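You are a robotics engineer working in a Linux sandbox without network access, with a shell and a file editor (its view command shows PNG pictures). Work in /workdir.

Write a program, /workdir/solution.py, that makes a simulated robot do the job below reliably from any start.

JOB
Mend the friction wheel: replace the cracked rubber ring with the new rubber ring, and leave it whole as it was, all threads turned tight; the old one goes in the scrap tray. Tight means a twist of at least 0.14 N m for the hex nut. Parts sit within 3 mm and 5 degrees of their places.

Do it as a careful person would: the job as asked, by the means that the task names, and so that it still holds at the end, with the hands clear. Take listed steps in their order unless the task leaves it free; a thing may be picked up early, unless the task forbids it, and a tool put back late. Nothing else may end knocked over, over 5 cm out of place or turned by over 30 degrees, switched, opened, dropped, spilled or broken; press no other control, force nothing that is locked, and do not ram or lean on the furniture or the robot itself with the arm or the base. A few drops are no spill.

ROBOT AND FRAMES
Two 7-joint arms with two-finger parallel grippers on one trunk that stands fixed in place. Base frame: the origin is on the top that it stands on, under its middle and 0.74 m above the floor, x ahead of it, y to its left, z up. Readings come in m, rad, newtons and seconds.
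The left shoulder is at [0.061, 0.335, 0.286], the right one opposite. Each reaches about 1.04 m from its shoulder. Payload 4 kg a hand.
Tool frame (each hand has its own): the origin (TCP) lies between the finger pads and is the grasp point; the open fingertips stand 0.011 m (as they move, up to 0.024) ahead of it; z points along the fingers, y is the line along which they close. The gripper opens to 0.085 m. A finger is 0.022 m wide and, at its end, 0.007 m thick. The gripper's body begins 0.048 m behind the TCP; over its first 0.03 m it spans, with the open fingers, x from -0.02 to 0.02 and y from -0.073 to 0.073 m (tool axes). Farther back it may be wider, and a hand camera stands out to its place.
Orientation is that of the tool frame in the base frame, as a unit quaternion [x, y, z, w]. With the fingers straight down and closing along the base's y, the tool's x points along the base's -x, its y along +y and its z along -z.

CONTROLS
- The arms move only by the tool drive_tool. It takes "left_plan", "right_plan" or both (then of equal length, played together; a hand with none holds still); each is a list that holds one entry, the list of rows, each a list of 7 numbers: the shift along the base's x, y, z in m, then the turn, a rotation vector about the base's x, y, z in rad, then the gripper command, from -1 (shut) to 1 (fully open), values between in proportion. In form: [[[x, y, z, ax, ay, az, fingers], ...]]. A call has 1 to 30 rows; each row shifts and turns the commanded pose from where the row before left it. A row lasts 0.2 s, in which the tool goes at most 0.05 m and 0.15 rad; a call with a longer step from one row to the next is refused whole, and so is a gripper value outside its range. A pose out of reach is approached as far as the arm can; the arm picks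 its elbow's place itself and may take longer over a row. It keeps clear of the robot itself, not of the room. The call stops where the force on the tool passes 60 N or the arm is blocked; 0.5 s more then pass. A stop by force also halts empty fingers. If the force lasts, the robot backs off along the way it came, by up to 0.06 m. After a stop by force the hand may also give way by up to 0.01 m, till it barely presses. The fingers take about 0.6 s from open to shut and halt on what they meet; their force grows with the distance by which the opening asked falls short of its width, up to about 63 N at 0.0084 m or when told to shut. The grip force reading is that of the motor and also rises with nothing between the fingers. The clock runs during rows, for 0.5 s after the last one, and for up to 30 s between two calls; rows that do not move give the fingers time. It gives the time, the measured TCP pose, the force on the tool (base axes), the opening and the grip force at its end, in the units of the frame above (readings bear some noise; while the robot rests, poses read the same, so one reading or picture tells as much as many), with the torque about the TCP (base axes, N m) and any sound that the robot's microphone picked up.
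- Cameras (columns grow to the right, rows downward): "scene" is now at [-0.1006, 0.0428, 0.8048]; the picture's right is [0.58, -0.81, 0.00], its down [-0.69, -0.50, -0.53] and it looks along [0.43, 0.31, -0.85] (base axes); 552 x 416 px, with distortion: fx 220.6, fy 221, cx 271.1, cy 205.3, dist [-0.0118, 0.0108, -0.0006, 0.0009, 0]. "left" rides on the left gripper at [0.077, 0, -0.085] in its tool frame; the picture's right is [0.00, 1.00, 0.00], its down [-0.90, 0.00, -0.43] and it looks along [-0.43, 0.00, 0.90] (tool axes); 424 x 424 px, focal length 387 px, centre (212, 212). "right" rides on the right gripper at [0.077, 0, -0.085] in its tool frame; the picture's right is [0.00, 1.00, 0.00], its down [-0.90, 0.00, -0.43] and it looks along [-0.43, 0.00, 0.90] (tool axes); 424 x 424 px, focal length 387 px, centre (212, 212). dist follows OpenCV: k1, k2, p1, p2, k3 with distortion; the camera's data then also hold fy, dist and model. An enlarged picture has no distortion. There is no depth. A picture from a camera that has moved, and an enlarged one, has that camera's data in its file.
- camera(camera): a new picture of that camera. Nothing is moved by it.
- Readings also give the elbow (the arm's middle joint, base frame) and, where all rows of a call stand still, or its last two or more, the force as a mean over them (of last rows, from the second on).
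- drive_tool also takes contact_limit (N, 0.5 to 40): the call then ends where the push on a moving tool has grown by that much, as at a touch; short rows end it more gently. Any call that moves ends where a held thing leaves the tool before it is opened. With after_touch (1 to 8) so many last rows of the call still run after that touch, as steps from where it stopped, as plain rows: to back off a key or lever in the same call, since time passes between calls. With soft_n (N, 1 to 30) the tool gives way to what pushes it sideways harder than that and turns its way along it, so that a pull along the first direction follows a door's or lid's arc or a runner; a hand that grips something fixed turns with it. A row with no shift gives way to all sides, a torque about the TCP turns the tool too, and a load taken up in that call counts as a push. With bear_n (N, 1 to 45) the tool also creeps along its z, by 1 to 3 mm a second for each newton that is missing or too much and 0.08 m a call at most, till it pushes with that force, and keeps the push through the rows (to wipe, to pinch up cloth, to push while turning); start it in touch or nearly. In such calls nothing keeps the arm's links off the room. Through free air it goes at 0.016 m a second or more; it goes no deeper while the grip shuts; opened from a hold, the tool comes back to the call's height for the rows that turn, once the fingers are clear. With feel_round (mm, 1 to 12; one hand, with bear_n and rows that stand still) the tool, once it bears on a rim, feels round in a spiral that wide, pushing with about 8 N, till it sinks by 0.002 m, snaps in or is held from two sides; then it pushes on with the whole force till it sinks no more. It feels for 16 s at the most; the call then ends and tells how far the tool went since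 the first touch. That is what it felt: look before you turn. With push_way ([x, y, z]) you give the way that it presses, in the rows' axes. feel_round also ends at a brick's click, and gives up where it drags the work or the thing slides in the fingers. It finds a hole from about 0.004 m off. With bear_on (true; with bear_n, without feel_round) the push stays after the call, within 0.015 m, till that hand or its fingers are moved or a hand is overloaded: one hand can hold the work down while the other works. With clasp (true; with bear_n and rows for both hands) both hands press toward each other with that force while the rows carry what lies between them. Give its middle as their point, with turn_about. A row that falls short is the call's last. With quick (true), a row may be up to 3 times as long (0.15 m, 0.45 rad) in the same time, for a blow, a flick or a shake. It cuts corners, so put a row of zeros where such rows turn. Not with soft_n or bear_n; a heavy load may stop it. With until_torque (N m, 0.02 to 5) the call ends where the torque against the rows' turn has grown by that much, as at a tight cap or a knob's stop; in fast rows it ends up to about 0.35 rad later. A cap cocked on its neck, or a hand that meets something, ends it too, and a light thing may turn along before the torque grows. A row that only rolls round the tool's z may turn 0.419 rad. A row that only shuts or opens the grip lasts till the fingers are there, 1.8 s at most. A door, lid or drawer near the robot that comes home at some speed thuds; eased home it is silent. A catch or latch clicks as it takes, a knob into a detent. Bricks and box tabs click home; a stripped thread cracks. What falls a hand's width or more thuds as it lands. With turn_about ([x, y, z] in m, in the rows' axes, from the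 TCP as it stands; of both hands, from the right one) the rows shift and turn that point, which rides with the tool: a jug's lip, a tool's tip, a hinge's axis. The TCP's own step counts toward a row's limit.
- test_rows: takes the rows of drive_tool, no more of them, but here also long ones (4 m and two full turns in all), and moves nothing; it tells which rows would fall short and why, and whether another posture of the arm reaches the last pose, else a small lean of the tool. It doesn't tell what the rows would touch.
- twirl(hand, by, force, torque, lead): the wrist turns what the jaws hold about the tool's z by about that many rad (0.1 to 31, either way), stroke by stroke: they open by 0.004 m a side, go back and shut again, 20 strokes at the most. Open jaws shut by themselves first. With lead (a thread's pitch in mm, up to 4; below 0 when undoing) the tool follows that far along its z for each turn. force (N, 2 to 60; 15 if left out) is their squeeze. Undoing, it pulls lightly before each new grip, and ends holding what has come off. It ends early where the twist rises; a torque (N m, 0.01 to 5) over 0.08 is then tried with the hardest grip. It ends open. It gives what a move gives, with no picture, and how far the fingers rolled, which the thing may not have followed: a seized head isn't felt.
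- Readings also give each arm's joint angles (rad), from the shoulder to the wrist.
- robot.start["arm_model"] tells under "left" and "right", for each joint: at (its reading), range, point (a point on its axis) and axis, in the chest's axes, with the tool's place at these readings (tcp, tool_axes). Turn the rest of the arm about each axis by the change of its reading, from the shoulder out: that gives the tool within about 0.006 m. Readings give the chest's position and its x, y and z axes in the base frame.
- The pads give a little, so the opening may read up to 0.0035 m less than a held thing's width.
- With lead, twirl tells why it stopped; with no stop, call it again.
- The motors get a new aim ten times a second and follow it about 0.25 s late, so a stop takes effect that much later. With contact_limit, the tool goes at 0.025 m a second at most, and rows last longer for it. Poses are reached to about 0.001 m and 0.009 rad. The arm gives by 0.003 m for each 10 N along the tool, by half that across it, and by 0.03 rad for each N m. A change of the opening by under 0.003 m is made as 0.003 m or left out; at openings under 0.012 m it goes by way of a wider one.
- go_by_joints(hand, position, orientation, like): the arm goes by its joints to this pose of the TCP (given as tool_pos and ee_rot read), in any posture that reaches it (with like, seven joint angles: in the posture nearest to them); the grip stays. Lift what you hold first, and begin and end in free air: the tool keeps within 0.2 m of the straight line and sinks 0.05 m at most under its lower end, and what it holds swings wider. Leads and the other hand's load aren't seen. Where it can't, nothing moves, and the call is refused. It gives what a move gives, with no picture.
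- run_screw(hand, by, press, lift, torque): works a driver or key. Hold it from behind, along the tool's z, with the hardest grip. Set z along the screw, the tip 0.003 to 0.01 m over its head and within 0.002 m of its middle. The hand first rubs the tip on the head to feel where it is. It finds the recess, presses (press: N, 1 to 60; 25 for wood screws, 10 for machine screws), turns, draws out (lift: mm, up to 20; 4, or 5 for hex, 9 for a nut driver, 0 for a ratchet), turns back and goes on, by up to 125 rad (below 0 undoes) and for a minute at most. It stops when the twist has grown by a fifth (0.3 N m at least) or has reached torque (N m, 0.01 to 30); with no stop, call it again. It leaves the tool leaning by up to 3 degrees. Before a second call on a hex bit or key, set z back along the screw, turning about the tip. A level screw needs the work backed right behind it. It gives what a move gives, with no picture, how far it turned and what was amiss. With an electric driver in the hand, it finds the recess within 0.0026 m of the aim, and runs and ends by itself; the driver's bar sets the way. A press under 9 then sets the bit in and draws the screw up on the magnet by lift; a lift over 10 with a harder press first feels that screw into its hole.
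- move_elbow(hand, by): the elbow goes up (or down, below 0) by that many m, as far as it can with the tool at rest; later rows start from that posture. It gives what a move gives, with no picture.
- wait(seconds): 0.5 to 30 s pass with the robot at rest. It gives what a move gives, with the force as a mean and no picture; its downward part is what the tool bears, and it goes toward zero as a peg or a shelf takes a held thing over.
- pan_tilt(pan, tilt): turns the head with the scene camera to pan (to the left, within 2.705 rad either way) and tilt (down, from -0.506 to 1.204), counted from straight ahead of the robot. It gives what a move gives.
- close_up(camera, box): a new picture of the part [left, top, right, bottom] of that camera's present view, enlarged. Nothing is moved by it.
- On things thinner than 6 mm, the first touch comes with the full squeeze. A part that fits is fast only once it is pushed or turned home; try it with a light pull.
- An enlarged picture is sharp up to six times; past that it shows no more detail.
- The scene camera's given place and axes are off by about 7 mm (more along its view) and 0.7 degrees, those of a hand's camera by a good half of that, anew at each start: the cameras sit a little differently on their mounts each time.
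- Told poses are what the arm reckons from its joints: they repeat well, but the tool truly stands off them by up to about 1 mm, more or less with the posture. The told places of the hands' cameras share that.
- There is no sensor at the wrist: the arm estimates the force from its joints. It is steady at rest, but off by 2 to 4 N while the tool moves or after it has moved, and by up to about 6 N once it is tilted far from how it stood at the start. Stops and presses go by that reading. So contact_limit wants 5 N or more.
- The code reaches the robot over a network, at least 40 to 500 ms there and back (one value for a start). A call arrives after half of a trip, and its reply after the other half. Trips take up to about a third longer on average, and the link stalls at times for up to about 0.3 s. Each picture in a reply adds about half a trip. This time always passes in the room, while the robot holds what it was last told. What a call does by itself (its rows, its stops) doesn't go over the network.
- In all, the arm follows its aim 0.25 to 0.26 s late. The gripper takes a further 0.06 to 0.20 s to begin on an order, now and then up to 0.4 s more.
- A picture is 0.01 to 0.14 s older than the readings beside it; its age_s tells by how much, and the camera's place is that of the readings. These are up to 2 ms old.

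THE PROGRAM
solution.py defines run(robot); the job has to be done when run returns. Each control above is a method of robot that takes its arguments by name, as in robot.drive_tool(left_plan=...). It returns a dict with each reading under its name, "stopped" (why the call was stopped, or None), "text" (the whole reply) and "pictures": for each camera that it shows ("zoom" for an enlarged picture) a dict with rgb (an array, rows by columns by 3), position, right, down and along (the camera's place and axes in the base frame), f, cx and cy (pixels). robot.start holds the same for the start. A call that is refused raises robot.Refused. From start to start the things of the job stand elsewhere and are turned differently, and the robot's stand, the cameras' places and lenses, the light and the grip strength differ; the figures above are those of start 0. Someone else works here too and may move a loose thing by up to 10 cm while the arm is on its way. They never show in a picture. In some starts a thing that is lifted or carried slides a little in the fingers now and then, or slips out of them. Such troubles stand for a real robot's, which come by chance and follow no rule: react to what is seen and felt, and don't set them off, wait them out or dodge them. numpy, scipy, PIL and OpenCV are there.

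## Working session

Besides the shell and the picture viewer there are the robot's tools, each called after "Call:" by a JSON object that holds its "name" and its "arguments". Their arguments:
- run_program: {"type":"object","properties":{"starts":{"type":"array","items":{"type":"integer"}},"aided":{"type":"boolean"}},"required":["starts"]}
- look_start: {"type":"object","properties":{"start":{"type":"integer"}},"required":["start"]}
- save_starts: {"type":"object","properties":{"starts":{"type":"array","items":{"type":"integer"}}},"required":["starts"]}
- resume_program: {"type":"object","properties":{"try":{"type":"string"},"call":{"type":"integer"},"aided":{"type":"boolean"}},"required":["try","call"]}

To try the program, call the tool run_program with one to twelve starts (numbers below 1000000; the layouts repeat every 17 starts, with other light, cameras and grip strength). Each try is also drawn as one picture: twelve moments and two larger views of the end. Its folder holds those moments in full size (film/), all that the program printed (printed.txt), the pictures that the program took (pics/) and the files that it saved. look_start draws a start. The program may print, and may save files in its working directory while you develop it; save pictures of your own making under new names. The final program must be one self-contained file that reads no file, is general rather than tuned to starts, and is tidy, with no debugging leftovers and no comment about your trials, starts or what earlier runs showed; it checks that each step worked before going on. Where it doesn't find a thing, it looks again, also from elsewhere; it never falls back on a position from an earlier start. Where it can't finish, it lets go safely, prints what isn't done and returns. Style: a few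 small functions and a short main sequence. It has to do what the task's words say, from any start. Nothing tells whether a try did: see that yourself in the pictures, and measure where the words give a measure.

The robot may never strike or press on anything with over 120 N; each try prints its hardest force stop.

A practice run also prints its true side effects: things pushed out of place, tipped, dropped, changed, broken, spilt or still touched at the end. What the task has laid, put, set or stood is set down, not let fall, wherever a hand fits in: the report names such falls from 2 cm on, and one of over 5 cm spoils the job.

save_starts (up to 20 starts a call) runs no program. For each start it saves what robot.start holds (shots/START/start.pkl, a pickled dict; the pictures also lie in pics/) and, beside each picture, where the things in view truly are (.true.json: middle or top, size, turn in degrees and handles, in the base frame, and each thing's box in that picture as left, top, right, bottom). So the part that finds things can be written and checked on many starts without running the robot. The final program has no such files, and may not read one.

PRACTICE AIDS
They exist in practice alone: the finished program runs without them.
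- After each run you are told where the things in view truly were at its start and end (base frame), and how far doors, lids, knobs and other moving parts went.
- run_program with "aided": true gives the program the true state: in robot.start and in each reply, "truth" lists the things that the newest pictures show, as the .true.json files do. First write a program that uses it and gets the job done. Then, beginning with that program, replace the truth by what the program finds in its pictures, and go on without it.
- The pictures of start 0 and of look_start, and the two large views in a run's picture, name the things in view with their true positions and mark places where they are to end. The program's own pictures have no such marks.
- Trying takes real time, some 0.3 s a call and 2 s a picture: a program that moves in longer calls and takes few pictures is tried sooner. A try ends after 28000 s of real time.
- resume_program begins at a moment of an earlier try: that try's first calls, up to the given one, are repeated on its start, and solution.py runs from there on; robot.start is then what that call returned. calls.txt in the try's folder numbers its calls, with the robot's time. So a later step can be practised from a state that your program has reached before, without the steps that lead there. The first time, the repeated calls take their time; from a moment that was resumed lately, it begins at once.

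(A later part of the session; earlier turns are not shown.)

```bash
cd /workdir && ls && wc -l main.py && sed -n 1,420p main.py
```

```text
__pycache__
cases.py
core.py
debug.py
dev.py
dmont.py
exp.py
expn.py
fast.py
fr.py
ft.py
fv.py
gfit.py
last.sh
lib.py
main.py
main_v1.py
main_v2.py
main_v3.py
mk.sh
mont.py
motion.py
names.py
nd.py
ne.py
ne2.py
ortho.py
pics
pv.py
runs
shots
sights.py
slip.py
slipn.py
solution.py
start0
t1.py
t2.py
t3.py
vision.py
vtest.py
vtest2.py
vtest3.py
vtest4.py
1109 main.py
"""Replace the cracked rubber ring of the friction wheel with the new one.

The arm beside the wheel breaks the nuts loose with the wrench. The other arm, which has
room to stand upright, takes the wheel apart, changes the ring and puts it together again.
"""
import math
from collections import namedtuple
from contextlib import suppress
from itertools import product

import cv2
import numpy as np
from scipy.optimize import least_squares
from scipy.spatial.transform import Rotation as Rot

D = math.radians
UP = np.array([0.0, 0.0, 1.0])
TRIES = 10

# The robot: tool-frame points, the hand as balls (x, y, z, radius), and the room to leave round its posts.
OPEN = 0.085
FINGERTIPS, WRIST = np.array([0, 0, 0.0245]), np.array([0, 0, -0.31])
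BALLS = np.array([(x, side * y, z, r) for x, y, z, r in (
    (-0.007, 0.017, 0.018, 0.005), (0.007, 0.017, 0.018, 0.005), (0, 0.04, -0.025, 0.02), (0, 0.05, -0.07, 0.025),
    (0, 0.01, -0.15, 0.035), (0, 0.01, -0.24, 0.04), (0.075, 0.025, -0.095, 0.025)) for side in (-1, 1)])
POSTS = (((0.0, 0.0), 0.16), ((0.06, 0.33), 0.14), ((0.06, -0.33), 0.14))
HOLD, PRESS = {}, dict(bear_n=8, push_way=[0, 0, -1])

# The wheel: heights of the seats, and the thread.
RING_SEAT, PLATE_SEAT, NUT_SEAT, THREAD_START, NUT_TOP = 0.033, 0.047, 0.05, 0.0575, 0.06
STUD_CIRCLE, STROKE_RISE = 0.035, 0.00125 / 6


class Trouble(Exception):
    """A step did not work."""


class Failure(Exception):
    """A step did not work, however often it was tried."""


def wrap(angle, period=2 * math.pi):
    return (angle + period / 2) % period - period / 2


def at(xy, z):
    return np.array([xy[0], xy[1], z], float)


def ray(angle):
    return np.stack([np.cos(angle), np.sin(angle)], -1)


def bearing(v):
    return math.atan2(v[1], v[0])


def gap(a, b):
    return math.hypot(a[0] - b[0], a[1] - b[1])


def spokes(count, first=0.0):
    return first + np.arange(count) * 2 * math.pi / count


def attitude(yaw, lean):
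    """Fingers down, the camera's side facing `yaw`, the hand leaning that way by `lean`."""
    return Rot.from_euler('ZYX', [yaw, lean, math.pi])


# ---------------------------------------------------------------- what the things look like

# A material: weights on log(red, green, blue) that make it stand out by about 1, and its hue (red/green, green/blue).
BRASS, STEEL, RED = np.array([(0, 2, -2, 0.15, 0.9), (5, 0, -5, 0, 0), (2, -2, 0, 0.9, 0)])
GREY, BLACK = np.array([(3, 0, -3, 0, 0), (-0.6, -0.6, -0.6, 0, 0)])
ORANGES = np.array([(2, -2, 0, 0.65, 0.75), (0, 2, -2, 0.65, 0.75)])
# Weights that turn a step in those logs into steps in brightness and in hue.
CHANGE = np.array([(0.4, 4, 0), (0.4, -4, 3), (0.4, 0, -3)])

# An outline. grain: the step of a search; period: the turn after which it looks the same, 0 if round;
# anywhere: it is to be told from any background, not only from the usual one.
Shape = namedtuple('Shape', 'grain period radius height edges anywhere', defaults=[False])
# How a thing is taken: `wall` from its axis and `rise` over its foot, by the tool's point `pad`.
# In a tight spot one of the `shifts` along the pads helps. The hand then pitches by `pitch` to stand it up.
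Grasp = namedtuple('Grasp', 'turns leans wall rise pad opening squeeze width shifts pitch', defaults=[[0], 0])
# A way in which a fallen thing may lie. whole: its outline tells enough to take it straight to its place.
Lie = namedtuple('Lie', 'shape grasp pitches whole')


def rim(tint, radius, foot, top, count, centre=(0, 0)):
    """Edge points (x, y, normal, foot, top, tint) of a round wall; a negative radius is a hole."""
    return [[*(centre + radius * n), *n, foot, top, *tint] for n in ray(spokes(count))]


def flats(tint, sides, foot, top, centre=(0, 0)):
    """Edge points of a prism; a side is its distance from the axis, its width and its number of points."""
    return [[*(centre + depth * n + width * s * np.array([-n[1], n[0]])), *n, foot, top, *tint]
            for n, (depth, width, count) in zip(ray(spokes(len(sides))), sides) for s in np.linspace(-0.35, 0.35, count)]


def holes(radius, foot, top):
    return [e for centre in STUD_CIRCLE * ray(spokes(3)) for e in rim(BRASS, -radius, foot, top, 10, centre)]


def ring_shape(tint):
    return Shape(0.006, 0, 0.063, 0.014, np.array(rim(tint, 0.063, 0.002, 0.012, 24) + rim(tint, -0.046, 0.002, 0.012, 24)))


DISC = Shape(0.008, 0, 0.07, 0.066, np.array(rim(BRASS, 0.056, 0.048, 0.05, 24)))
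WHEEL = Shape(0.004, D(120), 0.07, 0.066, np.array(
    rim(BRASS, 0.056, 0.048, 0.05, 36) + rim(BRASS, -0.0115, 0.062, 0.062, 12) + holes(0.0073, NUT_TOP, NUT_TOP)))
PLATE = Shape(0.003, D(120), 0.056, 0.017, np.array(rim(BRASS, 0.056, 0.001, 0.003, 36) + holes(0.0048, 0, 0.003)))
NUT = Shape(0.0015, D(60), 0.008, 0.01, np.array(
    flats(STEEL, [(0.0065, 0.0075, 3)] * 6, 0.01, 0.01) + rim(BLACK, 0.004, 0.01, 0.01, 6)))
NEW_RING, OLD_RING, SCRAP_RING = ring_shape(BLACK), ring_shape(GREY), ring_shape(-RED)
TRAY = Shape(0.012, D(90), 0.115, 0.03, np.array(flats(RED, [(0.085, 0.17, 5)] * 4, 0.004, 0.03)))
STAND = Shape(0.005, D(90), 0.05, 0.038, np.array(flats(BLACK, [(0.035, 0.07, 5)] * 4, 0, 0.038)))
WRENCH = Shape(0.006, D(180), 0.047, 0.102, np.array(
    [e for tint in ORANGES for e in flats(tint, [(0.045, 0.01, 2), (0.008, 0.1, 5)] * 2, 0.087, 0.101)]))
WRENCH_REST = 0.006

NUT_GRASP = Grasp([D(30)], [0, D(12), D(20)], 0, 0.002, FINGERTIPS, 0.024, 0.009, 0.013)
PLATE_GRASP = Grasp(spokes(6), [0, D(12)], 0, 0.005, FINGERTIPS, 0.045, 0.02, 0.0327)
RING_GRASP = Grasp([D(90), D(-90)], [0, D(10), D(20)], 0.0545, 0.005, FINGERTIPS, 0.033, 0.008, 0.0182)
WRENCH_GRASP = Grasp(spokes(2), [D(25)], 0, 0.091, np.zeros(3), 0.04, 0, 0.0156)

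TILTED_RING = Shape(0.006, 0, 0.063, 0.014, np.array(
    rim(GREY, 0.063, 0.002, 0.012, 32) + rim(GREY, -0.046, 0.002, 0.012, 12)), True)
TILTED_PLATE = Shape(0.005, 0, 0.056, 0.017, np.array(
    rim(BRASS, 0.056, 0.001, 0.003, 32) + rim(BRASS, -0.0115, 0.017, 0.017, 4)), True)
LYING_NUT = Shape(0.0015, D(180), 0.008, 0.007, np.array(
    flats(STEEL, [(0.005, 0.009, 4), (0, 0, 0)] * 2, -0.0065, 0.0065)
    + flats(STEEL, [(0, 0, 0), (0.0075, 0.011, 5)] * 2, 0, 0)), True)
LYING_WRENCH = Shape(0.004, D(360), 0.05, 0.01, np.array(
    flats(ORANGES[0], [(0.008, 0.1, 6), (0.045, 0.01, 2)] * 2, -0.005, 0.005, (0.094, 0))
    + flats(STEEL, [(0, 0, 0), (0.004, 0.06, 4)] * 2, 0, 0, (0.055, 0))
    + flats(STEEL, [(0, 0, 0), (0.01, 0.02, 2), (0.012, 0.014, 2), (0.01, 0.02, 2)], 0, 0, (0.012, 0))), True)
RING_LIES = [Lie(TILTED_RING, RING_GRASP, np.arange(0.05, 0.9, 0.15), True)]
PLATE_LIES = [Lie(TILTED_PLATE, PLATE_GRASP, np.arange(0.05, 0.9, 0.15), False)]
LOOSE_NUT_GRASP = NUT_GRASP._replace(shifts=[0, -0.008, 0.008])
NUT_LIES = [Lie(NUT._replace(anywhere=True), LOOSE_NUT_GRASP, [0], False),
            Lie(LYING_NUT, LOOSE_NUT_GRASP._replace(turns=spokes(4), rise=-0.005, width=0.0153, pitch=D(55)), [0], False)]
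WRENCH_LIES = [Lie(WRENCH._replace(anywhere=True), WRENCH_GRASP, [0], True),
               Lie(LYING_WRENCH, Grasp([0], [D(20), D(35)], 0.048, -0.0075, FINGERTIPS, 0.035, 0, 0.008, [0], D(90)),
                   np.arange(-0.8, 0.5, 0.2), False)]


# ---------------------------------------------------------------- seeing

class View:
    """A picture with its camera. A hand's camera is corrected by its mount, and its fingers are blanked out."""

    def __init__(self, picture, hand=None):
        self.picture, self.hand = picture, hand
        self.image = cv2.GaussianBlur(np.log(picture['rgb'].astype(np.float32) + 12), (0, 0), 0.8)
        self.aim(hand.mount if hand else np.zeros(6))
        for side in (-1, 1) if hand else ():
            inner = hand.read('gripper_width') / 2 - 0.002
            finger = [(x, side * y, z) for x in (-0.015, 0.015)
                      for y, z in ((inner, 0.026), (inner + 0.014, 0.026), (inner, -0.035), (0.075, -0.035))]
            self.hide(hand.read('tool_pos') + Rot.from_quat(hand.read('ee_rot')).apply(finger))

    def hide(self, corners):
        cv2.fillConvexPoly(self.image, cv2.convexHull(self.project(corners).astype(np.int32)), (math.nan,) * 3)

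    def aim(self, mount):
        told = np.array([self.picture[k] for k in ('right', 'down', 'along')])
        self.mount = mount
        self.position = self.picture['position'] + mount[:3] @ told
        self.axes = Rot.from_rotvec(mount[3:]).as_matrix() @ told

    def project(self, points):
        p, (right, down, along) = self.picture, np.tensordot(self.axes, points - self.position, (1, -1))
        along = np.maximum(along, 1e-3)
        return np.stack([p['f'] * right / along + (p['cx'] - 0.5), p.get('fy', p['f']) * down / along + (p['cy'] - 0.5)], -1)

    def colours(self, points):
        """Log colours at a table of points; NaN where they are out of sight."""
        return cv2.remap(self.image, self.project(points).astype(np.float32), None, cv2.INTER_LINEAR,
                         borderValue=(math.nan,) * 3)


def outline(view, shape, pose):
    """The shape's silhouette at pose (x, y, z, angle, pitch): points and their normals."""
    edges, turn = shape.edges, Rot.from_euler('ZY', pose[3:])
    normals = turn.apply(np.c_[edges[:, 2:4], np.zeros(len(edges))])
    foot, top = (pose[:3] + turn.apply(edges[:, [0, 1, k]]) for k in (4, 5))
    facing = np.sum(normals * (view.position - top), axis=1, keepdims=True) > 0
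    return np.where(facing, foot, top), normals


def standout(shape, inside, outside):
    """How much the colours inside the shape's edges stand out from those outside."""
    if shape.anywhere:
        return np.linalg.norm((inside - outside) @ CHANGE, axis=-1)
    return np.sum((inside - outside) * shape.edges[:, 6:9], axis=-1)


def contrast(view, shape, pose, shifts):
    """How well the outline shows, from 0 to 1, at each shift from the pose."""
    points, normals = outline(view, shape, pose)
    inside, outside = (view.colours(points + side * shape.grain * normals + shifts[:, None]) for side in (-1, 1))
    steps = np.tanh(standout(shape, inside, outside))
    if shape.anywhere:
        hues = shape.edges[:, 9:]
        steps /= 1 + (np.linalg.norm(np.diff(inside) + hues, axis=-1) / (0.2 + 0.4 * np.linalg.norm(hues, axis=1))) ** 4
    return np.nansum(steps, axis=1) / np.maximum(np.isfinite(steps).sum(axis=1), 0.6 * len(normals))


def trace(view, shape, pose, span):
    """Where the picture's edges lie within `span` of the outline: pixels, and normals weighted by contrast."""
    points, normals = outline(view, shape, pose)
    offsets = np.linspace(-span, span, 25)
    colours = view.colours(points + offsets[:, None, None] * normals)
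    profiles = standout(shape, colours[0], colours).T
    profiles[np.isnan(profiles).any(axis=1)] = 0
    rises = np.maximum(np.gradient(profiles, axis=1), 0)
    peaks = np.maximum(rises - 0.5 * rises.max(axis=1, keepdims=True), 0) + 1e-9
    found = points + normals * (peaks @ offsets / peaks.sum(axis=1))[:, None]
    along = view.project(found + 0.001 * np.cross(normals, UP)) - view.project(found)
    weights = np.tanh(rises.sum(axis=1)) / (np.linalg.norm(along, axis=1) + 1e-9)
    return view.project(found), along[:, ::-1] * (1, -1) * weights[:, None]


def fit(views, shape, pose, play=(0.02, 0.02, 0, 1, 0), mount_play=(0,) * 6):
    """The pose, and within `mount_play` the camera's mount, that lay the outline best on the edges."""
    start, scale = np.r_[pose, views[0].mount], np.r_[play, mount_play]
    free, best = scale > 0, start.copy()

    def misses(change):
        best[free] = start[free] + change * scale[free]
        found = [change]
        for view, (pixels, normals) in zip(views, traces):
            view.aim(best[5:].copy())
            found.append(np.sum((view.project(outline(view, shape, best[:5])[0]) - pixels) * normals, axis=1))
        return np.concatenate(found)

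    change, pixel = np.zeros(free.sum()), np.linalg.norm(views[0].position - pose[:3]) / views[0].picture['f']
    for span in (1.5, 0.9, 0.5):
        traces = [trace(view, shape, best[:5], max(span * shape.grain, 3 * pixel)) for view in views]
        change = least_squares(misses, change, loss='soft_l1', f_scale=0.7).x
        misses(change)
    return best[:5]


def scan(views, shape, pose, reach, taken=(), heights=(0,), pitches=(0,)):
    """(contrast, pose) of the best match within `reach` of a pose and off the `taken` cylinders."""
    steps = np.arange(-reach, reach + 1e-6, shape.grain)
    shifts = np.stack(np.meshgrid(steps, steps, heights), -1).reshape(-1, 3)
    centres = pose[:3] + shifts
    pixels = views[0].project(centres + UP * shape.height) / views[0].image.shape[1::-1]
    wanted = (np.abs(pixels - 0.5) < 0.7).all(axis=1) & (np.abs(centres[:, 0] - 0.18) < 0.24)
    for *spot, radius, _ in taken:
        wanted &= np.linalg.norm(centres[:, :2] - spot, axis=1) > radius
    shifts, best = shifts[wanted], (0, pose)
    for pitch in pitches:
        count = max(1, round(shape.period / D(10) if shape.period else 25 * abs(pitch)))
        for turn in wrap(np.arange(count) / count, 1) * (shape.period or D(360)):
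            for some in np.array_split(shifts, len(shifts) // 20000 + 1) if len(shifts) else ():
                turned = pose + (0, 0, 0, turn, pitch)
                scores = contrast(views[0], shape, turned, some)
                likely = np.argsort(-scores)[:1 + len(some) // 20]
                scores = np.mean([scores[likely], *(contrast(view, shape, turned, some[likely]) for view in views[1:])], axis=0)
                if scores.max() > best[0]:
                    best = scores.max(), turned + (*some[likely[scores.argmax()]], 0, 0)
    return best


def locate(view, shape, pose, reach, taken=()):
    """The pose of a shape that lies level within `reach` of the given pose; None if it does not show."""
    score, pose = scan([view], shape, pose, reach, taken)
    return fit([view], shape, pose) if score > 0.5 else None


def locate_fallen(views, lie, point, reach, taken):
    """(contrast, pose, lie) of a thing that may lie at any height and slope within `reach` of a point."""
    for view in views:
        for *spot, radius, top in taken:
            view.hide(np.c_[spot + radius * ray(spokes(12)), np.full(12, top)])
    heights = np.arange(0, 0.075, min(4 * lie.shape.grain, 0.012))
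    pose = scan(views, lie.shape, np.r_[point[:2], 0, 0, 0], reach, taken, heights, lie.pitches)[1]
    pose = fit(views, lie.shape, pose, (0.02, 0.02, 0.02, 1, 0.3 * (len(lie.pitches) > 1)))
    return (pose[2] > -0.008) * np.mean([contrast(view, lie.shape, pose, np.zeros((1, 3))) for view in views]), pose, lie


def bare_table(views):
    """Points of the blue top, each with its distance from anything else."""
    cells = np.stack(np.meshgrid(np.arange(0, 0.48, 0.01), np.arange(-0.8, 0.8, 0.01), [0.0]), -1)[:, :, 0]
    warmths = [view.colours(cells) @ (1, 0, -1) for view in views]
    blue = np.any([warmth < np.nanpercentile(warmth, 20) + 0.2 for warmth in warmths], axis=0).astype(np.uint8)
    room = 0.01 * cv2.distanceTransform(np.pad(blue, 1), cv2.DIST_L2, 5)[1:-1, 1:-1]
    return cells[::2, ::2].reshape(-1, 3), room[::2, ::2].ravel()


# ---------------------------------------------------------------- moving

class Stance(namedtuple('Stance', 'point yaw lean tip', defaults=[FINGERTIPS])):
    """A pose of a hand: its tool-frame point `tip` lies at `point`."""

    def of(self, local):
        return self.point + attitude(self.yaw, self.lean).apply(local - self.tip)

    def by(self, tip):
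        return self._replace(point=self.of(tip), tip=tip)

    def raised(self, height):
        return self._replace(point=self.point + UP * height)


def route(a, b, shoulder):
    """Waypoints from a to b, bent round the trunk and the arms' bases, and widely round the arm's own shoulder."""
    points = np.linspace(a[:2], b[:2], 2 + int(gap(a, b) / 0.08))
    for post, widest in (*POSTS, (shoulder, 0.27)):
        for p in points[1:-1]:
            room = min(widest, *(gap(end, post) + 0.4 * gap(end, p) for end in (a, b)))
            if gap(p, post) < room:
                p[0] = post[0] + math.sqrt(room ** 2 - (p[1] - post[1]) ** 2)
    return points


class Hand:
    """An arm. A leg of its moves is a dict with any of a Stance's fields and the fingers' width."""

    def __init__(self, robot, side):
        self.robot, self.side, self.state = robot, side, robot.start
        self.sign = 1 if side == 'left' else -1
        self.shoulder = np.array([0.061, 0.335 * self.sign, 0.286])
        self.tip, self.width, self.mount = FINGERTIPS, OPEN, np.zeros(6)
        self.wheel = self.home = self.held = self.grip = self.aimed = None
        self.yaw = self.ahead(self.read('tool_pos')) - self.sign * self.read('joint angles')[6]
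        self.sync()

    def read(self, name):
        return np.array(self.state[f'{self.side}_{name}'])

    def ahead(self, point):
        return bearing(point - self.shoulder)

    def sync(self):
        """Plan on from the measured pose."""
        self.pos, self.rot = self.read('tool_pos'), Rot.from_quat(self.read('ee_rot'))
        yaw, self.lean, _ = self.rot.as_euler('ZYX')
        self.yaw += wrap(yaw - self.yaw)

    @property
    def point(self):
        return self.pos + self.rot.apply(self.tip)

    @property
    def stance(self):
        return Stance(self.point, self.yaw, self.lean, self.tip)

    def look(self):
        return View(self.robot.camera(camera=self.side)['pictures'][self.side], self)

    def rows(self, legs, step, turn):
        pos, rot, yaw, lean, width, tip, rows = self.pos, self.rot, self.yaw, self.lean, self.width, self.tip, []
        for leg in legs:
            tip, width = leg.get('tip', tip), leg.get('width', width)
            now = np.array([*(pos + rot.apply(tip)), yaw, lean])
            yaw, lean = leg.get('yaw', yaw), leg.get('lean', lean)
            goal = np.array([*leg.get('point', now[:3]), yaw, lean])
            sweep = math.hypot(*(goal - now)[3:])
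            way = np.linalg.norm((goal - now)[:3]) + sweep * np.linalg.norm(tip)
            for q in np.linspace(now, goal, 1 + max(1, math.ceil(max(sweep / turn, way / step))))[1:]:
                r = attitude(*q[3:])
                p = q[:3] - r.apply(tip)
                rows.append([*(p - pos).tolist(), *(r * rot.inv()).as_rotvec().tolist(), min(2 * width / OPEN - 1, 1)])
                pos, rot = p, r
        return rows, (pos, rot, yaw, lean, width, tip)

    def can(self, *legs):
        try:
            reply = self.robot.test_rows(**{self.side + '_plan': [self.rows(legs, 0.6, 1.3)[0]]})
        except self.robot.Refused:
            return False
        return 'fall short' not in reply['text']

    def go(self, *legs, step=0.035, turn=0.13, **options):
        """Drive the legs; True if a touch ended them."""
        rows, goal = self.rows(legs, step, turn)
        for i in range(0, len(rows), 30):
            try:
                self.state = self.robot.drive_tool(**{self.side + '_plan': [rows[i:i + 30]]}, **options)
            except self.robot.Refused as refusal:
                raise Trouble(f'the {self.side} arm refused: {refusal}')
            stopped = self.state['stopped'] or ('out of reach' in self.state['text'] and 'out of reach')
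            if stopped:
                break
        self.pos, self.rot, self.yaw, self.lean, self.width, self.tip = goal
        if stopped:
            self.sync()
            if 'as much as was asked' not in self.state['text'] and 'feel_round' not in options:
                raise Trouble(f'the {self.side} arm stopped: {stopped}')
        return bool(stopped)

    def lower(self, stance, slack=0.0):
        """Come straight down to a stance, or `slack` past it, until something is touched; the height left."""
        self.tip = stance.tip
        for _ in range(2):
            self.sync()
            above = stance.raised(self.point[2] - stance.point[2])
            touched = self.go(above._asdict(), HOLD, stance.raised(-slack)._asdict(), HOLD, step=0.005, contact_limit=7)
            self.sync()
            left = self.point[2] - stance.point[2]
            if not touched or left < 0.002:
                break
            self.go(dict(point=self.point + UP * 0.003))
        return left

    def feel_round(self, stance, radius):
        """Bear down and search round for a way in; the height left to the stance."""
        self.go(HOLD, HOLD, feel_round=radius, **PRESS)
        self.sync()
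        return self.point[2] - stance.point[2]

    def lift(self, height, limit=20):
        """Rise gently; True if nothing held the hand back."""
        self.sync()
        start = self.point
```

```bash
cd /workdir && sed -n 420,800p main.py
```

```text
        start = self.point
        self.go(dict(point=start + UP * height), HOLD, step=min(height / 3, 0.005), contact_limit=limit)
        self.sync()
        return self.point[2] - start[2] > 0.7 * height

    def comes_free(self):
        """Pull lightly at what the fingers hold, and go back if it stays."""
        self.sync()
        stance = self.stance
        free = self.lift(0.006, limit=7) or self.lift(0.006, limit=7)
        if not free:
            self.go(stance._asdict())
        return free

    def let_go(self, width):
        """Open and draw back: upward, or along the fingers if they lie low."""
        self.sync()
        self.held, self.tip = None, FINGERTIPS
        back = UP if self.lean > D(-40) else -self.rot.apply(UP)
        with suppress(Trouble):
            self.go(dict(width=width), HOLD, HOLD, dict(point=self.point + 0.05 * back), HOLD, step=0.015)

    def holds(self):
        """Something keeps the fingers from closing as far as they were told to."""
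        return self.read('gripper_width') > self.width + 0.002

    def grips(self, grasp):
        return self.holds() and abs(self.read('gripper_width') - grasp.width) < 0.004

    def straighten(self):
        """Bring the elbow back over the line from shoulder to hand."""
        ahead = self.ahead(self.pos)
        like = [-self.sign * ahead, 0.4, 0, 1.6, 0, 1.2, -self.sign * (self.yaw - ahead)]
        if np.abs(self.read('joint angles') - like)[[0, 2]].max() > 0.7:
            try:
                self.state = self.robot.go_by_joints(hand=self.side, position=self.pos.tolist(),
                                                     orientation=self.rot.as_quat().tolist(), like=like)
            except self.robot.Refused as refusal:
                print('The elbow stays where it is:', refusal)
            self.sync()


# ---------------------------------------------------------------- the things

# Where a thing can lie, the angles it may have there, how far the hand has to turn there, and how it slopes.
Place = namedtuple('Place', 'point angles swing slope', defaults=[0, (0, 0)])


class Part:
    """A thing with its last known pose and, if it belongs in the wheel, its seat.

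    It is `lost` when that pose is in doubt, and has a `lie` when it has been found after that.
    """

    def __init__(self, name, shape, grasp=None, lies=(), rest=0.0):
        self.name, self.shape, self.usual_grasp, self.lies, self.rest = name, shape, grasp, lies, rest
        self.pose = self.seat = self.lie = None
        self.seated = self.lost = False

    @property
    def grasp(self):
        return self.lie.grasp if self.lie else self.usual_grasp

    def settle(self, pose, lie=None):
        self.pose, self.lie, self.seated, self.lost = pose, lie, False, False
        if lie and self.seat and (gap(pose, self.seat.point) < 0.002 + 0.1 * self.shape.radius
                                  and pose[2] < self.seat.point[2] + 0.006):
            self.sit()

    def sit(self):
        self.pose, self.lie, self.seated = np.r_[self.seat.point, self.seat.angles[0], 0], None, True

    def place(self):
        if self.seated:
            return self.seat
        count = {0: 12, D(60): 6}.get((self.lie or self).shape.period, 1)
        return Place(self.pose[:3], spokes(count, self.pose[3]), 0, self.pose[4] * ray(self.pose[3]))

    def loosen(self, hand, stance):
        """Get the seated part ready to be taken; the stance to take it from."""
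        return stance

    def detach(self, hand, stance):
        """Free the gripped part from its seat."""

    def attach(self, hand, left):
        """Bring the held part home, from `left` over its seat; False if it does not go on."""
        return left < 0.002 or left < 0.02 and hand.feel_round(hand.aimed, 4) < 0.002


class Nut(Part):
    """Turned by the fingertips, a sixth of a turn at a stroke, so that they stay clear of the hub.

    Its seat is the start of the thread; `lowest` is what the fingers feel of its top when it is run down.
    """

    lowest = None

    def strokes(self, hand, stance, way, count=1, squeeze=NUT_GRASP.squeeze, sweep=D(60)):
        """Let go, turn back, grip and turn on, `count` times; way is 1 to undo and -1 to do up."""
        start = stance._replace(yaw=stance.yaw - D(30) * (1 + way))
        stroke = [dict(width=NUT_GRASP.opening), start._asdict(), HOLD, dict(width=squeeze),
                  dict(point=start.point + UP * way * STROKE_RISE, yaw=start.yaw + way * sweep), HOLD]
        for done in range(0, count, 3):
            hand.go(stroke[0])
            hand.sync()
            hand.go(*(stroke * min(3, count - done))[1:], turn=0.36, quick=True)
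            if hand.read('gripper_width') < NUT_GRASP.width - 0.002:
                raise Trouble(f'the {self.name} is not between the fingers')

    def feel_top(self, hand, stance):
        """Touch the top with shut fingers, and end with them open round the nut."""
        hand.go(dict(width=NUT_GRASP.opening), stance.raised(0.024)._asdict(), dict(width=0), HOLD)
        top = hand.lower(stance)
        hand.go(stance.raised(0.024)._asdict(), dict(width=NUT_GRASP.opening), HOLD)
        if hand.lower(stance) > 0.003:
            raise Trouble(f'the fingers do not get round the {self.name}')
        return top

    def feel_axis(self, hand, stance):
        """Each grip draws the hand onto the stud's axis along the line of closing; two of them fix it."""
        lines = ray(stance.yaw + np.array([D(90), D(30)]))
        levels = []
        for line in lines:
            hand.go(dict(yaw=hand.yaw + wrap(bearing(line) - D(90) - hand.yaw)), HOLD, dict(width=NUT_GRASP.squeeze), HOLD)
            if not hand.grips(NUT_GRASP):
                raise Trouble(f'the grip on the {self.name} failed')
            levels.append(line @ (hand.read('tool_pos') + Rot.from_quat(hand.read('ee_rot')).apply(stance.tip))[:2])
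            hand.go(dict(width=NUT_GRASP.opening))
        self.seat.point[:2] = np.linalg.solve(lines, levels)

    def spin(self, hand, stance, height):
        """Run it along the stud to `height` strokes over its lowest; the low stance that it is turned from."""
        for _ in range(TRIES):
            low = stance._replace(point=at(self.seat.point, NUT_SEAT))
            top = self.feel_top(hand, low)
            if self.lowest is None:
                self.feel_axis(hand, low)
                self.lowest, low = top, stance._replace(point=at(self.seat.point, NUT_SEAT))
            count = round(height - (top - self.lowest) / STROKE_RISE)
            if abs(count) <= 3:
                return low
            self.strokes(hand, low, np.sign(count), abs(count))
        raise Trouble(f'the {self.name} does not turn')

    def loosen(self, hand, stance):
        return self.spin(hand, stance, 30).raised(THREAD_START - NUT_SEAT)

    def detach(self, hand, stance):
        for _ in range(16):
            if hand.comes_free():
                return
            self.strokes(hand, stance, 1)
        raise Trouble(f'the {self.name} does not come off')

    def attach(self, hand, left):
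        for feel in (False, True) if left < 0.003 else ():
            if feel:
                hand.lower(hand.aimed, slack=0.004)
                hand.feel_round(hand.aimed, 3)
            hand.go(HOLD, dict(yaw=hand.aimed.yaw - D(60)), HOLD, bear_n=5, push_way=[0, 0, -1])
            if not hand.comes_free():
                return True
        return False

    def tighten(self, hand, stance):
        """Run it down until it wedges the fingers apart, then finish with a hard grip."""
        low = self.spin(hand, stance, 2)
        for _ in range(12):
            self.strokes(hand, low, -1, sweep=D(30))
            if hand.read('gripper_width') < NUT_GRASP.width + 0.0008:
                hand.go(dict(yaw=low.yaw - D(60)), HOLD)
            if hand.read('gripper_width') >= NUT_GRASP.width + 0.0008:
                return self.strokes(hand, low, -1, squeeze=0)
        raise Trouble(f'the {self.name} does not get tight')


class Bench:
    """What is known of the table, and the two arms that work on it."""

    def __init__(self, robot):
        self.robot, self.hands = robot, (Hand(robot, 'left'), Hand(robot, 'right'))
        self.wheel, self.tray, self.stand = Part('wheel', DISC), Part('scrap tray', TRAY), Part('wrench stand', STAND)
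        self.wrench = Part('wrench', WRENCH, WRENCH_GRASP, WRENCH_LIES, WRENCH_REST)
        self.plate = Part('side plate', PLATE, PLATE_GRASP, PLATE_LIES)
        self.old_ring = Part('cracked ring', OLD_RING, RING_GRASP, RING_LIES)
        self.new_ring = Part('new ring', NEW_RING, RING_GRASP, RING_LIES)
        self.nuts = [Nut(f'{nth} nut', NUT, NUT_GRASP, NUT_LIES) for nth in ('first', 'second', 'third')]
        self.parts = [self.wheel, self.tray, self.stand, self.wrench, self.plate, self.old_ring, self.new_ring, *self.nuts]
        self.near = self.far = self.busy = self.table = None
        self.pins, self.snags = [], []

    # ------------------------------------------------------------ getting about

    def obstacles(self, without=None):
        """Upright cylinders (x, y, radius, top) for the things that lie about."""
        return np.array([(*p.pose[:2], p.shape.radius, p.pose[2] + p.shape.height) for p in self.parts
                         if p.pose is not None and not p.seated and p not in (without, *(h.held for h in self.hands))]
                        + [(0, 0, 0, 0)])

    def strain(self, hand, stance, swing=0):
        """How awkward a stance is: for the arm, for the things round the hand, and by how it went before."""
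        pins = self.pins if any(p.lie and gap(p.pose, stance.point) < 0.001 for p in self.parts) else []
        things = np.array([thing for thing in (*self.obstacles(), *pins) if gap(thing, stance.point) > 0.6 * thing[2]])
        total = abs(stance.lean) / D(10) + sum(5 for snag in self.snags if gap(snag.of(FINGERTIPS), stance.of(FINGERTIPS)) < 0.006
                                               and abs(wrap(snag.yaw - stance.yaw, D(180))) < D(25))
        for pose in (stance, stance._replace(yaw=stance.yaw + swing)):
            wrist, balls = pose.of(WRIST), pose.of(BALLS[:, :3])
            twist = abs(pose.yaw - hand.ahead(wrist))
            if not 0.25 < np.linalg.norm(wrist - hand.shoulder) < 0.73 or twist > D(160) or (balls[4:, 2] < BALLS[4:, 3]).any():
                return math.inf
            aside = np.linalg.norm(balls[:, None, :2] - things[:, :2], axis=2) - things[:, 2]
            room = np.hypot(np.maximum(aside, 0), np.maximum(balls[:, 2:] - things[:, 3], 0)) - BALLS[:, 3:]
            excess = (*(0.015 - room.min(axis=0)) / 0.004, (0.32 - gap(wrist, hand.shoulder)) / 0.03,
                      (np.abs(balls[:, 0] - 0.19).max() - 0.18) / 0.03, (twist - D(100)) / D(30),
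                      *[(0.17 - gap(p, other.shoulder)) / 0.02 for p in (wrist, *balls[-2:]) for other in self.hands])
            total += sum(max(e, 0) for e in excess) / 2
        return total

    def way(self, hand, start, goal, spread=0.06):
        """Legs that rise over the things on the way, cross over and end above or at the goal."""
        points, things = route(start.point, goal.point, hand.shoulder), self.obstacles()
        fine = np.concatenate([np.linspace(a, b, 5) for a, b in zip(points, points[1:])])
        aside = np.linalg.norm(fine[:, None] - things[:, :2], axis=2).min(axis=0) - things[:, 2]
        height = np.select([aside < spread, aside < 0.15], [things[:, 3] + 0.025, things[:, 3] - 0.03], 0.03).max()
        legs = [dict(tip=goal.tip, point=at(start.point, max(height, start.point[2])))]
        for share, xy in zip(np.linspace(0, 1, len(points))[1:], points[1:]):
            z, yaw, lean = (a + share * (b - a) for a, b in zip((start.point[2], *start[1:3]), (goal.point[2], *goal[1:3])))
            legs.append(dict(point=at(xy, max(z, height)), yaw=yaw, lean=lean))
        return legs

    def stances(self, hand, places, turn=0.0, lean=0.0, tip=FINGERTIPS):
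        """(strain, stance, place) for each way the hand can stand at the places, the easiest first."""
        options = []
        for rank, place in enumerate(places):
            for angle in place.angles:
                yaw = angle + turn + place.swing / 2
                along, across = ray(yaw + spokes(4)[:2]) @ place.slope
                middle = Stance(place.point - UP * math.sin(across) * tip[1], yaw, lean + along, tip)
                ahead = hand.ahead(middle.of(WRIST))
                stance = middle._replace(yaw=ahead + wrap(middle.yaw - ahead) - place.swing / 2)
                cost = self.strain(hand, stance, place.swing) + abs(across) / D(8) + 0.1 * (rank + abs(wrap(yaw - ahead)))
                options.append((cost, stance, place))
        return sorted((o for o in options if o[0] < math.inf), key=lambda o: o[0])

    def visit(self, hand, options, spread=0.06):
        """Go above the first of the options that the arm can reach; its stance, or None."""
        hand.sync()
        for _, stance, place in options[:12]:
            legs = self.way(hand, hand.stance.by(stance.tip), stance, spread)
            if hand.can(*legs, stance._asdict(), dict(yaw=stance.yaw + place.swing)):
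                hand.go(*legs, HOLD)
                return stance
        return None

    def park(self, hand):
        hand.sync()
        hand.tip = FINGERTIPS
        if gap(hand.point, hand.home.point) > 0.01 or hand.point[2] > 0.2:
            hand.go(*self.way(hand, hand.stance, hand.home), dict(width=OPEN), HOLD)
            hand.straighten()

    def use(self, hand):
        """Only one arm is out over the table at a time."""
        if self.busy not in (None, hand):
            self.park(self.busy)
        self.busy = hand
        return hand

    # ------------------------------------------------------------ finding things

    def scene(self):
        return View(self.robot.camera(camera='scene')['pictures']['scene'])

    def taken(self, part):
        """Cylinders (x, y, radius, top) within the things that could be mistaken for a part."""
        twins = [p for p in self.parts if p is not part and p.pose is not None and p.lies and p.lies is part.lies]
        cylinders = [(*p.pose[:2], 0.007 + 0.3 * p.shape.radius, p.pose[2] + p.shape.height) for p in twins]
        if part in (self.stand, *self.nuts):
            cylinders.append((*self.wheel.pose[:2], 0.11 if part is self.stand else 0.011, WHEEL.height))
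        return cylinders

    def sight(self, part, view, reach=0.13):
        """Look for a part round where it last was, or all over the table; True if it shows."""
        guess, reach = (part.pose, reach) if part.pose is not None else (np.array([0.18, 0, part.rest, 0, 0]), 0.8)
        for z in dict.fromkeys((min(guess[2], part.rest), part.rest)):
            pose = locate(view, part.shape, np.r_[guess[:2], z, guess[3], 0], reach, self.taken(part))
            if pose is not None:
                part.settle(pose)
                return True
        return False

    def look_at(self, hand, point, yaws, distance):
        """A view of a point from the easiest stance; None if the arm gets to none."""
        place = Place(point, yaws)
        options = [(strain, stance.by(FINGERTIPS), place) for lean in (0, D(15), D(25))
                   for strain, stance, _ in self.stances(self.use(hand), [place], lean=lean, tip=UP * distance)]
        return hand.look() if self.visit(hand, sorted(options, key=lambda o: o[0])) else None

    def find(self, *parts):
        """Look where the first of the parts last was, then with the head's camera, then from station to station."""
        middle = self.wheel.pose if self.wheel.pose is not None else np.zeros(2)
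        last = [at(p.pose, 0.03) for p in parts[:1] if p.pose is not None]
        stations = [at((x, middle[1] + y), 0.03) for x in (0.12, 0.3) for y in np.linspace(-0.36, 0.36, 5)]
        for point in [*last, None, *sorted(stations, key=lambda p: gap(p, (*last, self.near.home.point)[0]))]:
            view = self.scene() if point is None else self.look_at(self.hands[int(point[1] < 0)], point, spokes(12), 0.18)
            parts = [p for p in parts if not (view and (view.hand or p.shape is not NUT) and self.sight(p, view, 0.6))]
            if not parts:
                return
        raise Trouble(f'the {parts[0].name} is not to be found')

    def look_round(self, point, distance):
        """Two views of a point from different sides, by one hand; none if neither hand gets them."""
        for hand in self.far, self.near:
            views = []
            for side in (-50, 50, 0, 120):
                yaws = hand.ahead(point) + np.radians([side, side - 10, side + 10])
                views += filter(None, [self.look_at(hand, point, yaws, distance)])
                if len(views) == 2:
                    return views
        return []

    def examine(self, part, point, distance, reach):
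        """(contrast, pose, lie) of the best match for a part round a point."""
        views = self.look_round(point, distance) if abs(point[0] - 0.2) < 0.21 else []
        matches = [locate_fallen(views, lie, point, reach, self.taken(part)) for lie in part.lies if views]
        return max(matches, key=lambda match: match[0], default=(0, None, None))

    def search(self, part):
        """Find a lost part, however it has come to lie: from afar round where it last was, then from close by."""
        for offset in [(0, 0), *0.12 * ray(spokes(6))] if part.lies else ():
            score, pose, lie = self.examine(part, at(part.pose[:2] + offset, 0.02), 0.15 + part.shape.radius, 0.11)
            if score > 0.45:
                middle = pose[:3] + Rot.from_euler('ZY', pose[3:]).apply(lie.shape.edges[:, [0, 1, 5]].mean(axis=0))
                score, pose, lie = self.examine(part, middle, 0.07 + part.shape.radius, 0.006 + part.shape.radius)
            if score > 0.6:
                return part.settle(pose, lie)
        self.find(part)

    def calibrate(self, hand):
        """Look at the wheel from several sides: that gives its pose and the camera's mount for this arm."""
        views, pose = [], self.wheel.pose
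        for offset, distance in ((-60, 0.09), (-20, 0.12), (20, 0.09), (60, 0.12), (0, 0.08), (90, 0.09), (-90, 0.09)):
            view = len(views) < 4 and self.look_at(hand, at(pose, NUT_SEAT), [self.near.ahead(pose[:3]) + D(offset)], distance)
            found = locate(view, WHEEL, pose, 0.05) if view else None
            if found is not None:
                views, pose = views + [view], found
        if len(views) < 2:
            raise Trouble(f'the {hand.side} hand cannot get a good look at the wheel')
        hand.wheel = self.wheel.pose = fit(views, WHEEL, pose, (0.02, 0.02, 0.0003, 1, 0), (0.004,) * 3 + (0.007,) * 3)
        hand.mount = views[0].mount

    def survey(self):
        """Draw the arms aside and find everything."""
        scenes = [View(self.robot.start['pictures']['scene'])]
        side = self.wheel.pose[1] if self.sight(self.wheel, scenes[0]) else 0.0
        self.near, self.far = self.hands if side > 0 else self.hands[::-1]
        for hand, azimuth, reach in ((self.near, D(30) + 2.4 * abs(side), 0.36), (self.far, 0, 0.29)):
            hand.home = Stance(at(hand.shoulder[:2] + reach * ray(hand.sign * azimuth), 0.17), 0, 0)
            hand.go(dict(point=np.minimum(hand.point, (0.34, 1, 1))), dict(point=at(hand.home.point, hand.point[2]), yaw=0))
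            self.park(hand)
        scenes.append(self.scene())
        if not self.sight(self.wheel, scenes[1], 0.6):
            self.find(self.wheel)
        seen = self.wheel.pose
        for hand in self.far, self.near:
            self.calibrate(hand)
        for scene in scenes:
            scene.position = scene.position + at(self.wheel.pose - seen, 0)
        hidden = [p for p in (self.tray, self.new_ring, self.wrench) if not any(self.sight(p, scene) for scene in scenes)]
        if hidden:
            self.find(*hidden)
        cells, room = bare_table(scenes)
        self.table = cells, np.maximum(room, 0.1 - np.linalg.norm(cells - self.new_ring.pose[:3], axis=1))

    def find_seats(self):
        """Set out the wheel's seats as the arm that works on them sees them."""
        centre, angle = self.far.wheel[:2], self.far.wheel[3]
        self.plate.seat = Place(at(centre, PLATE_SEAT), [angle])
        between_studs = [a + d for a in spokes(3, angle + D(60)) for d in (0, D(-15), D(15))]
        self.old_ring.seat = self.new_ring.seat = Place(at(centre, RING_SEAT), between_studs)
```

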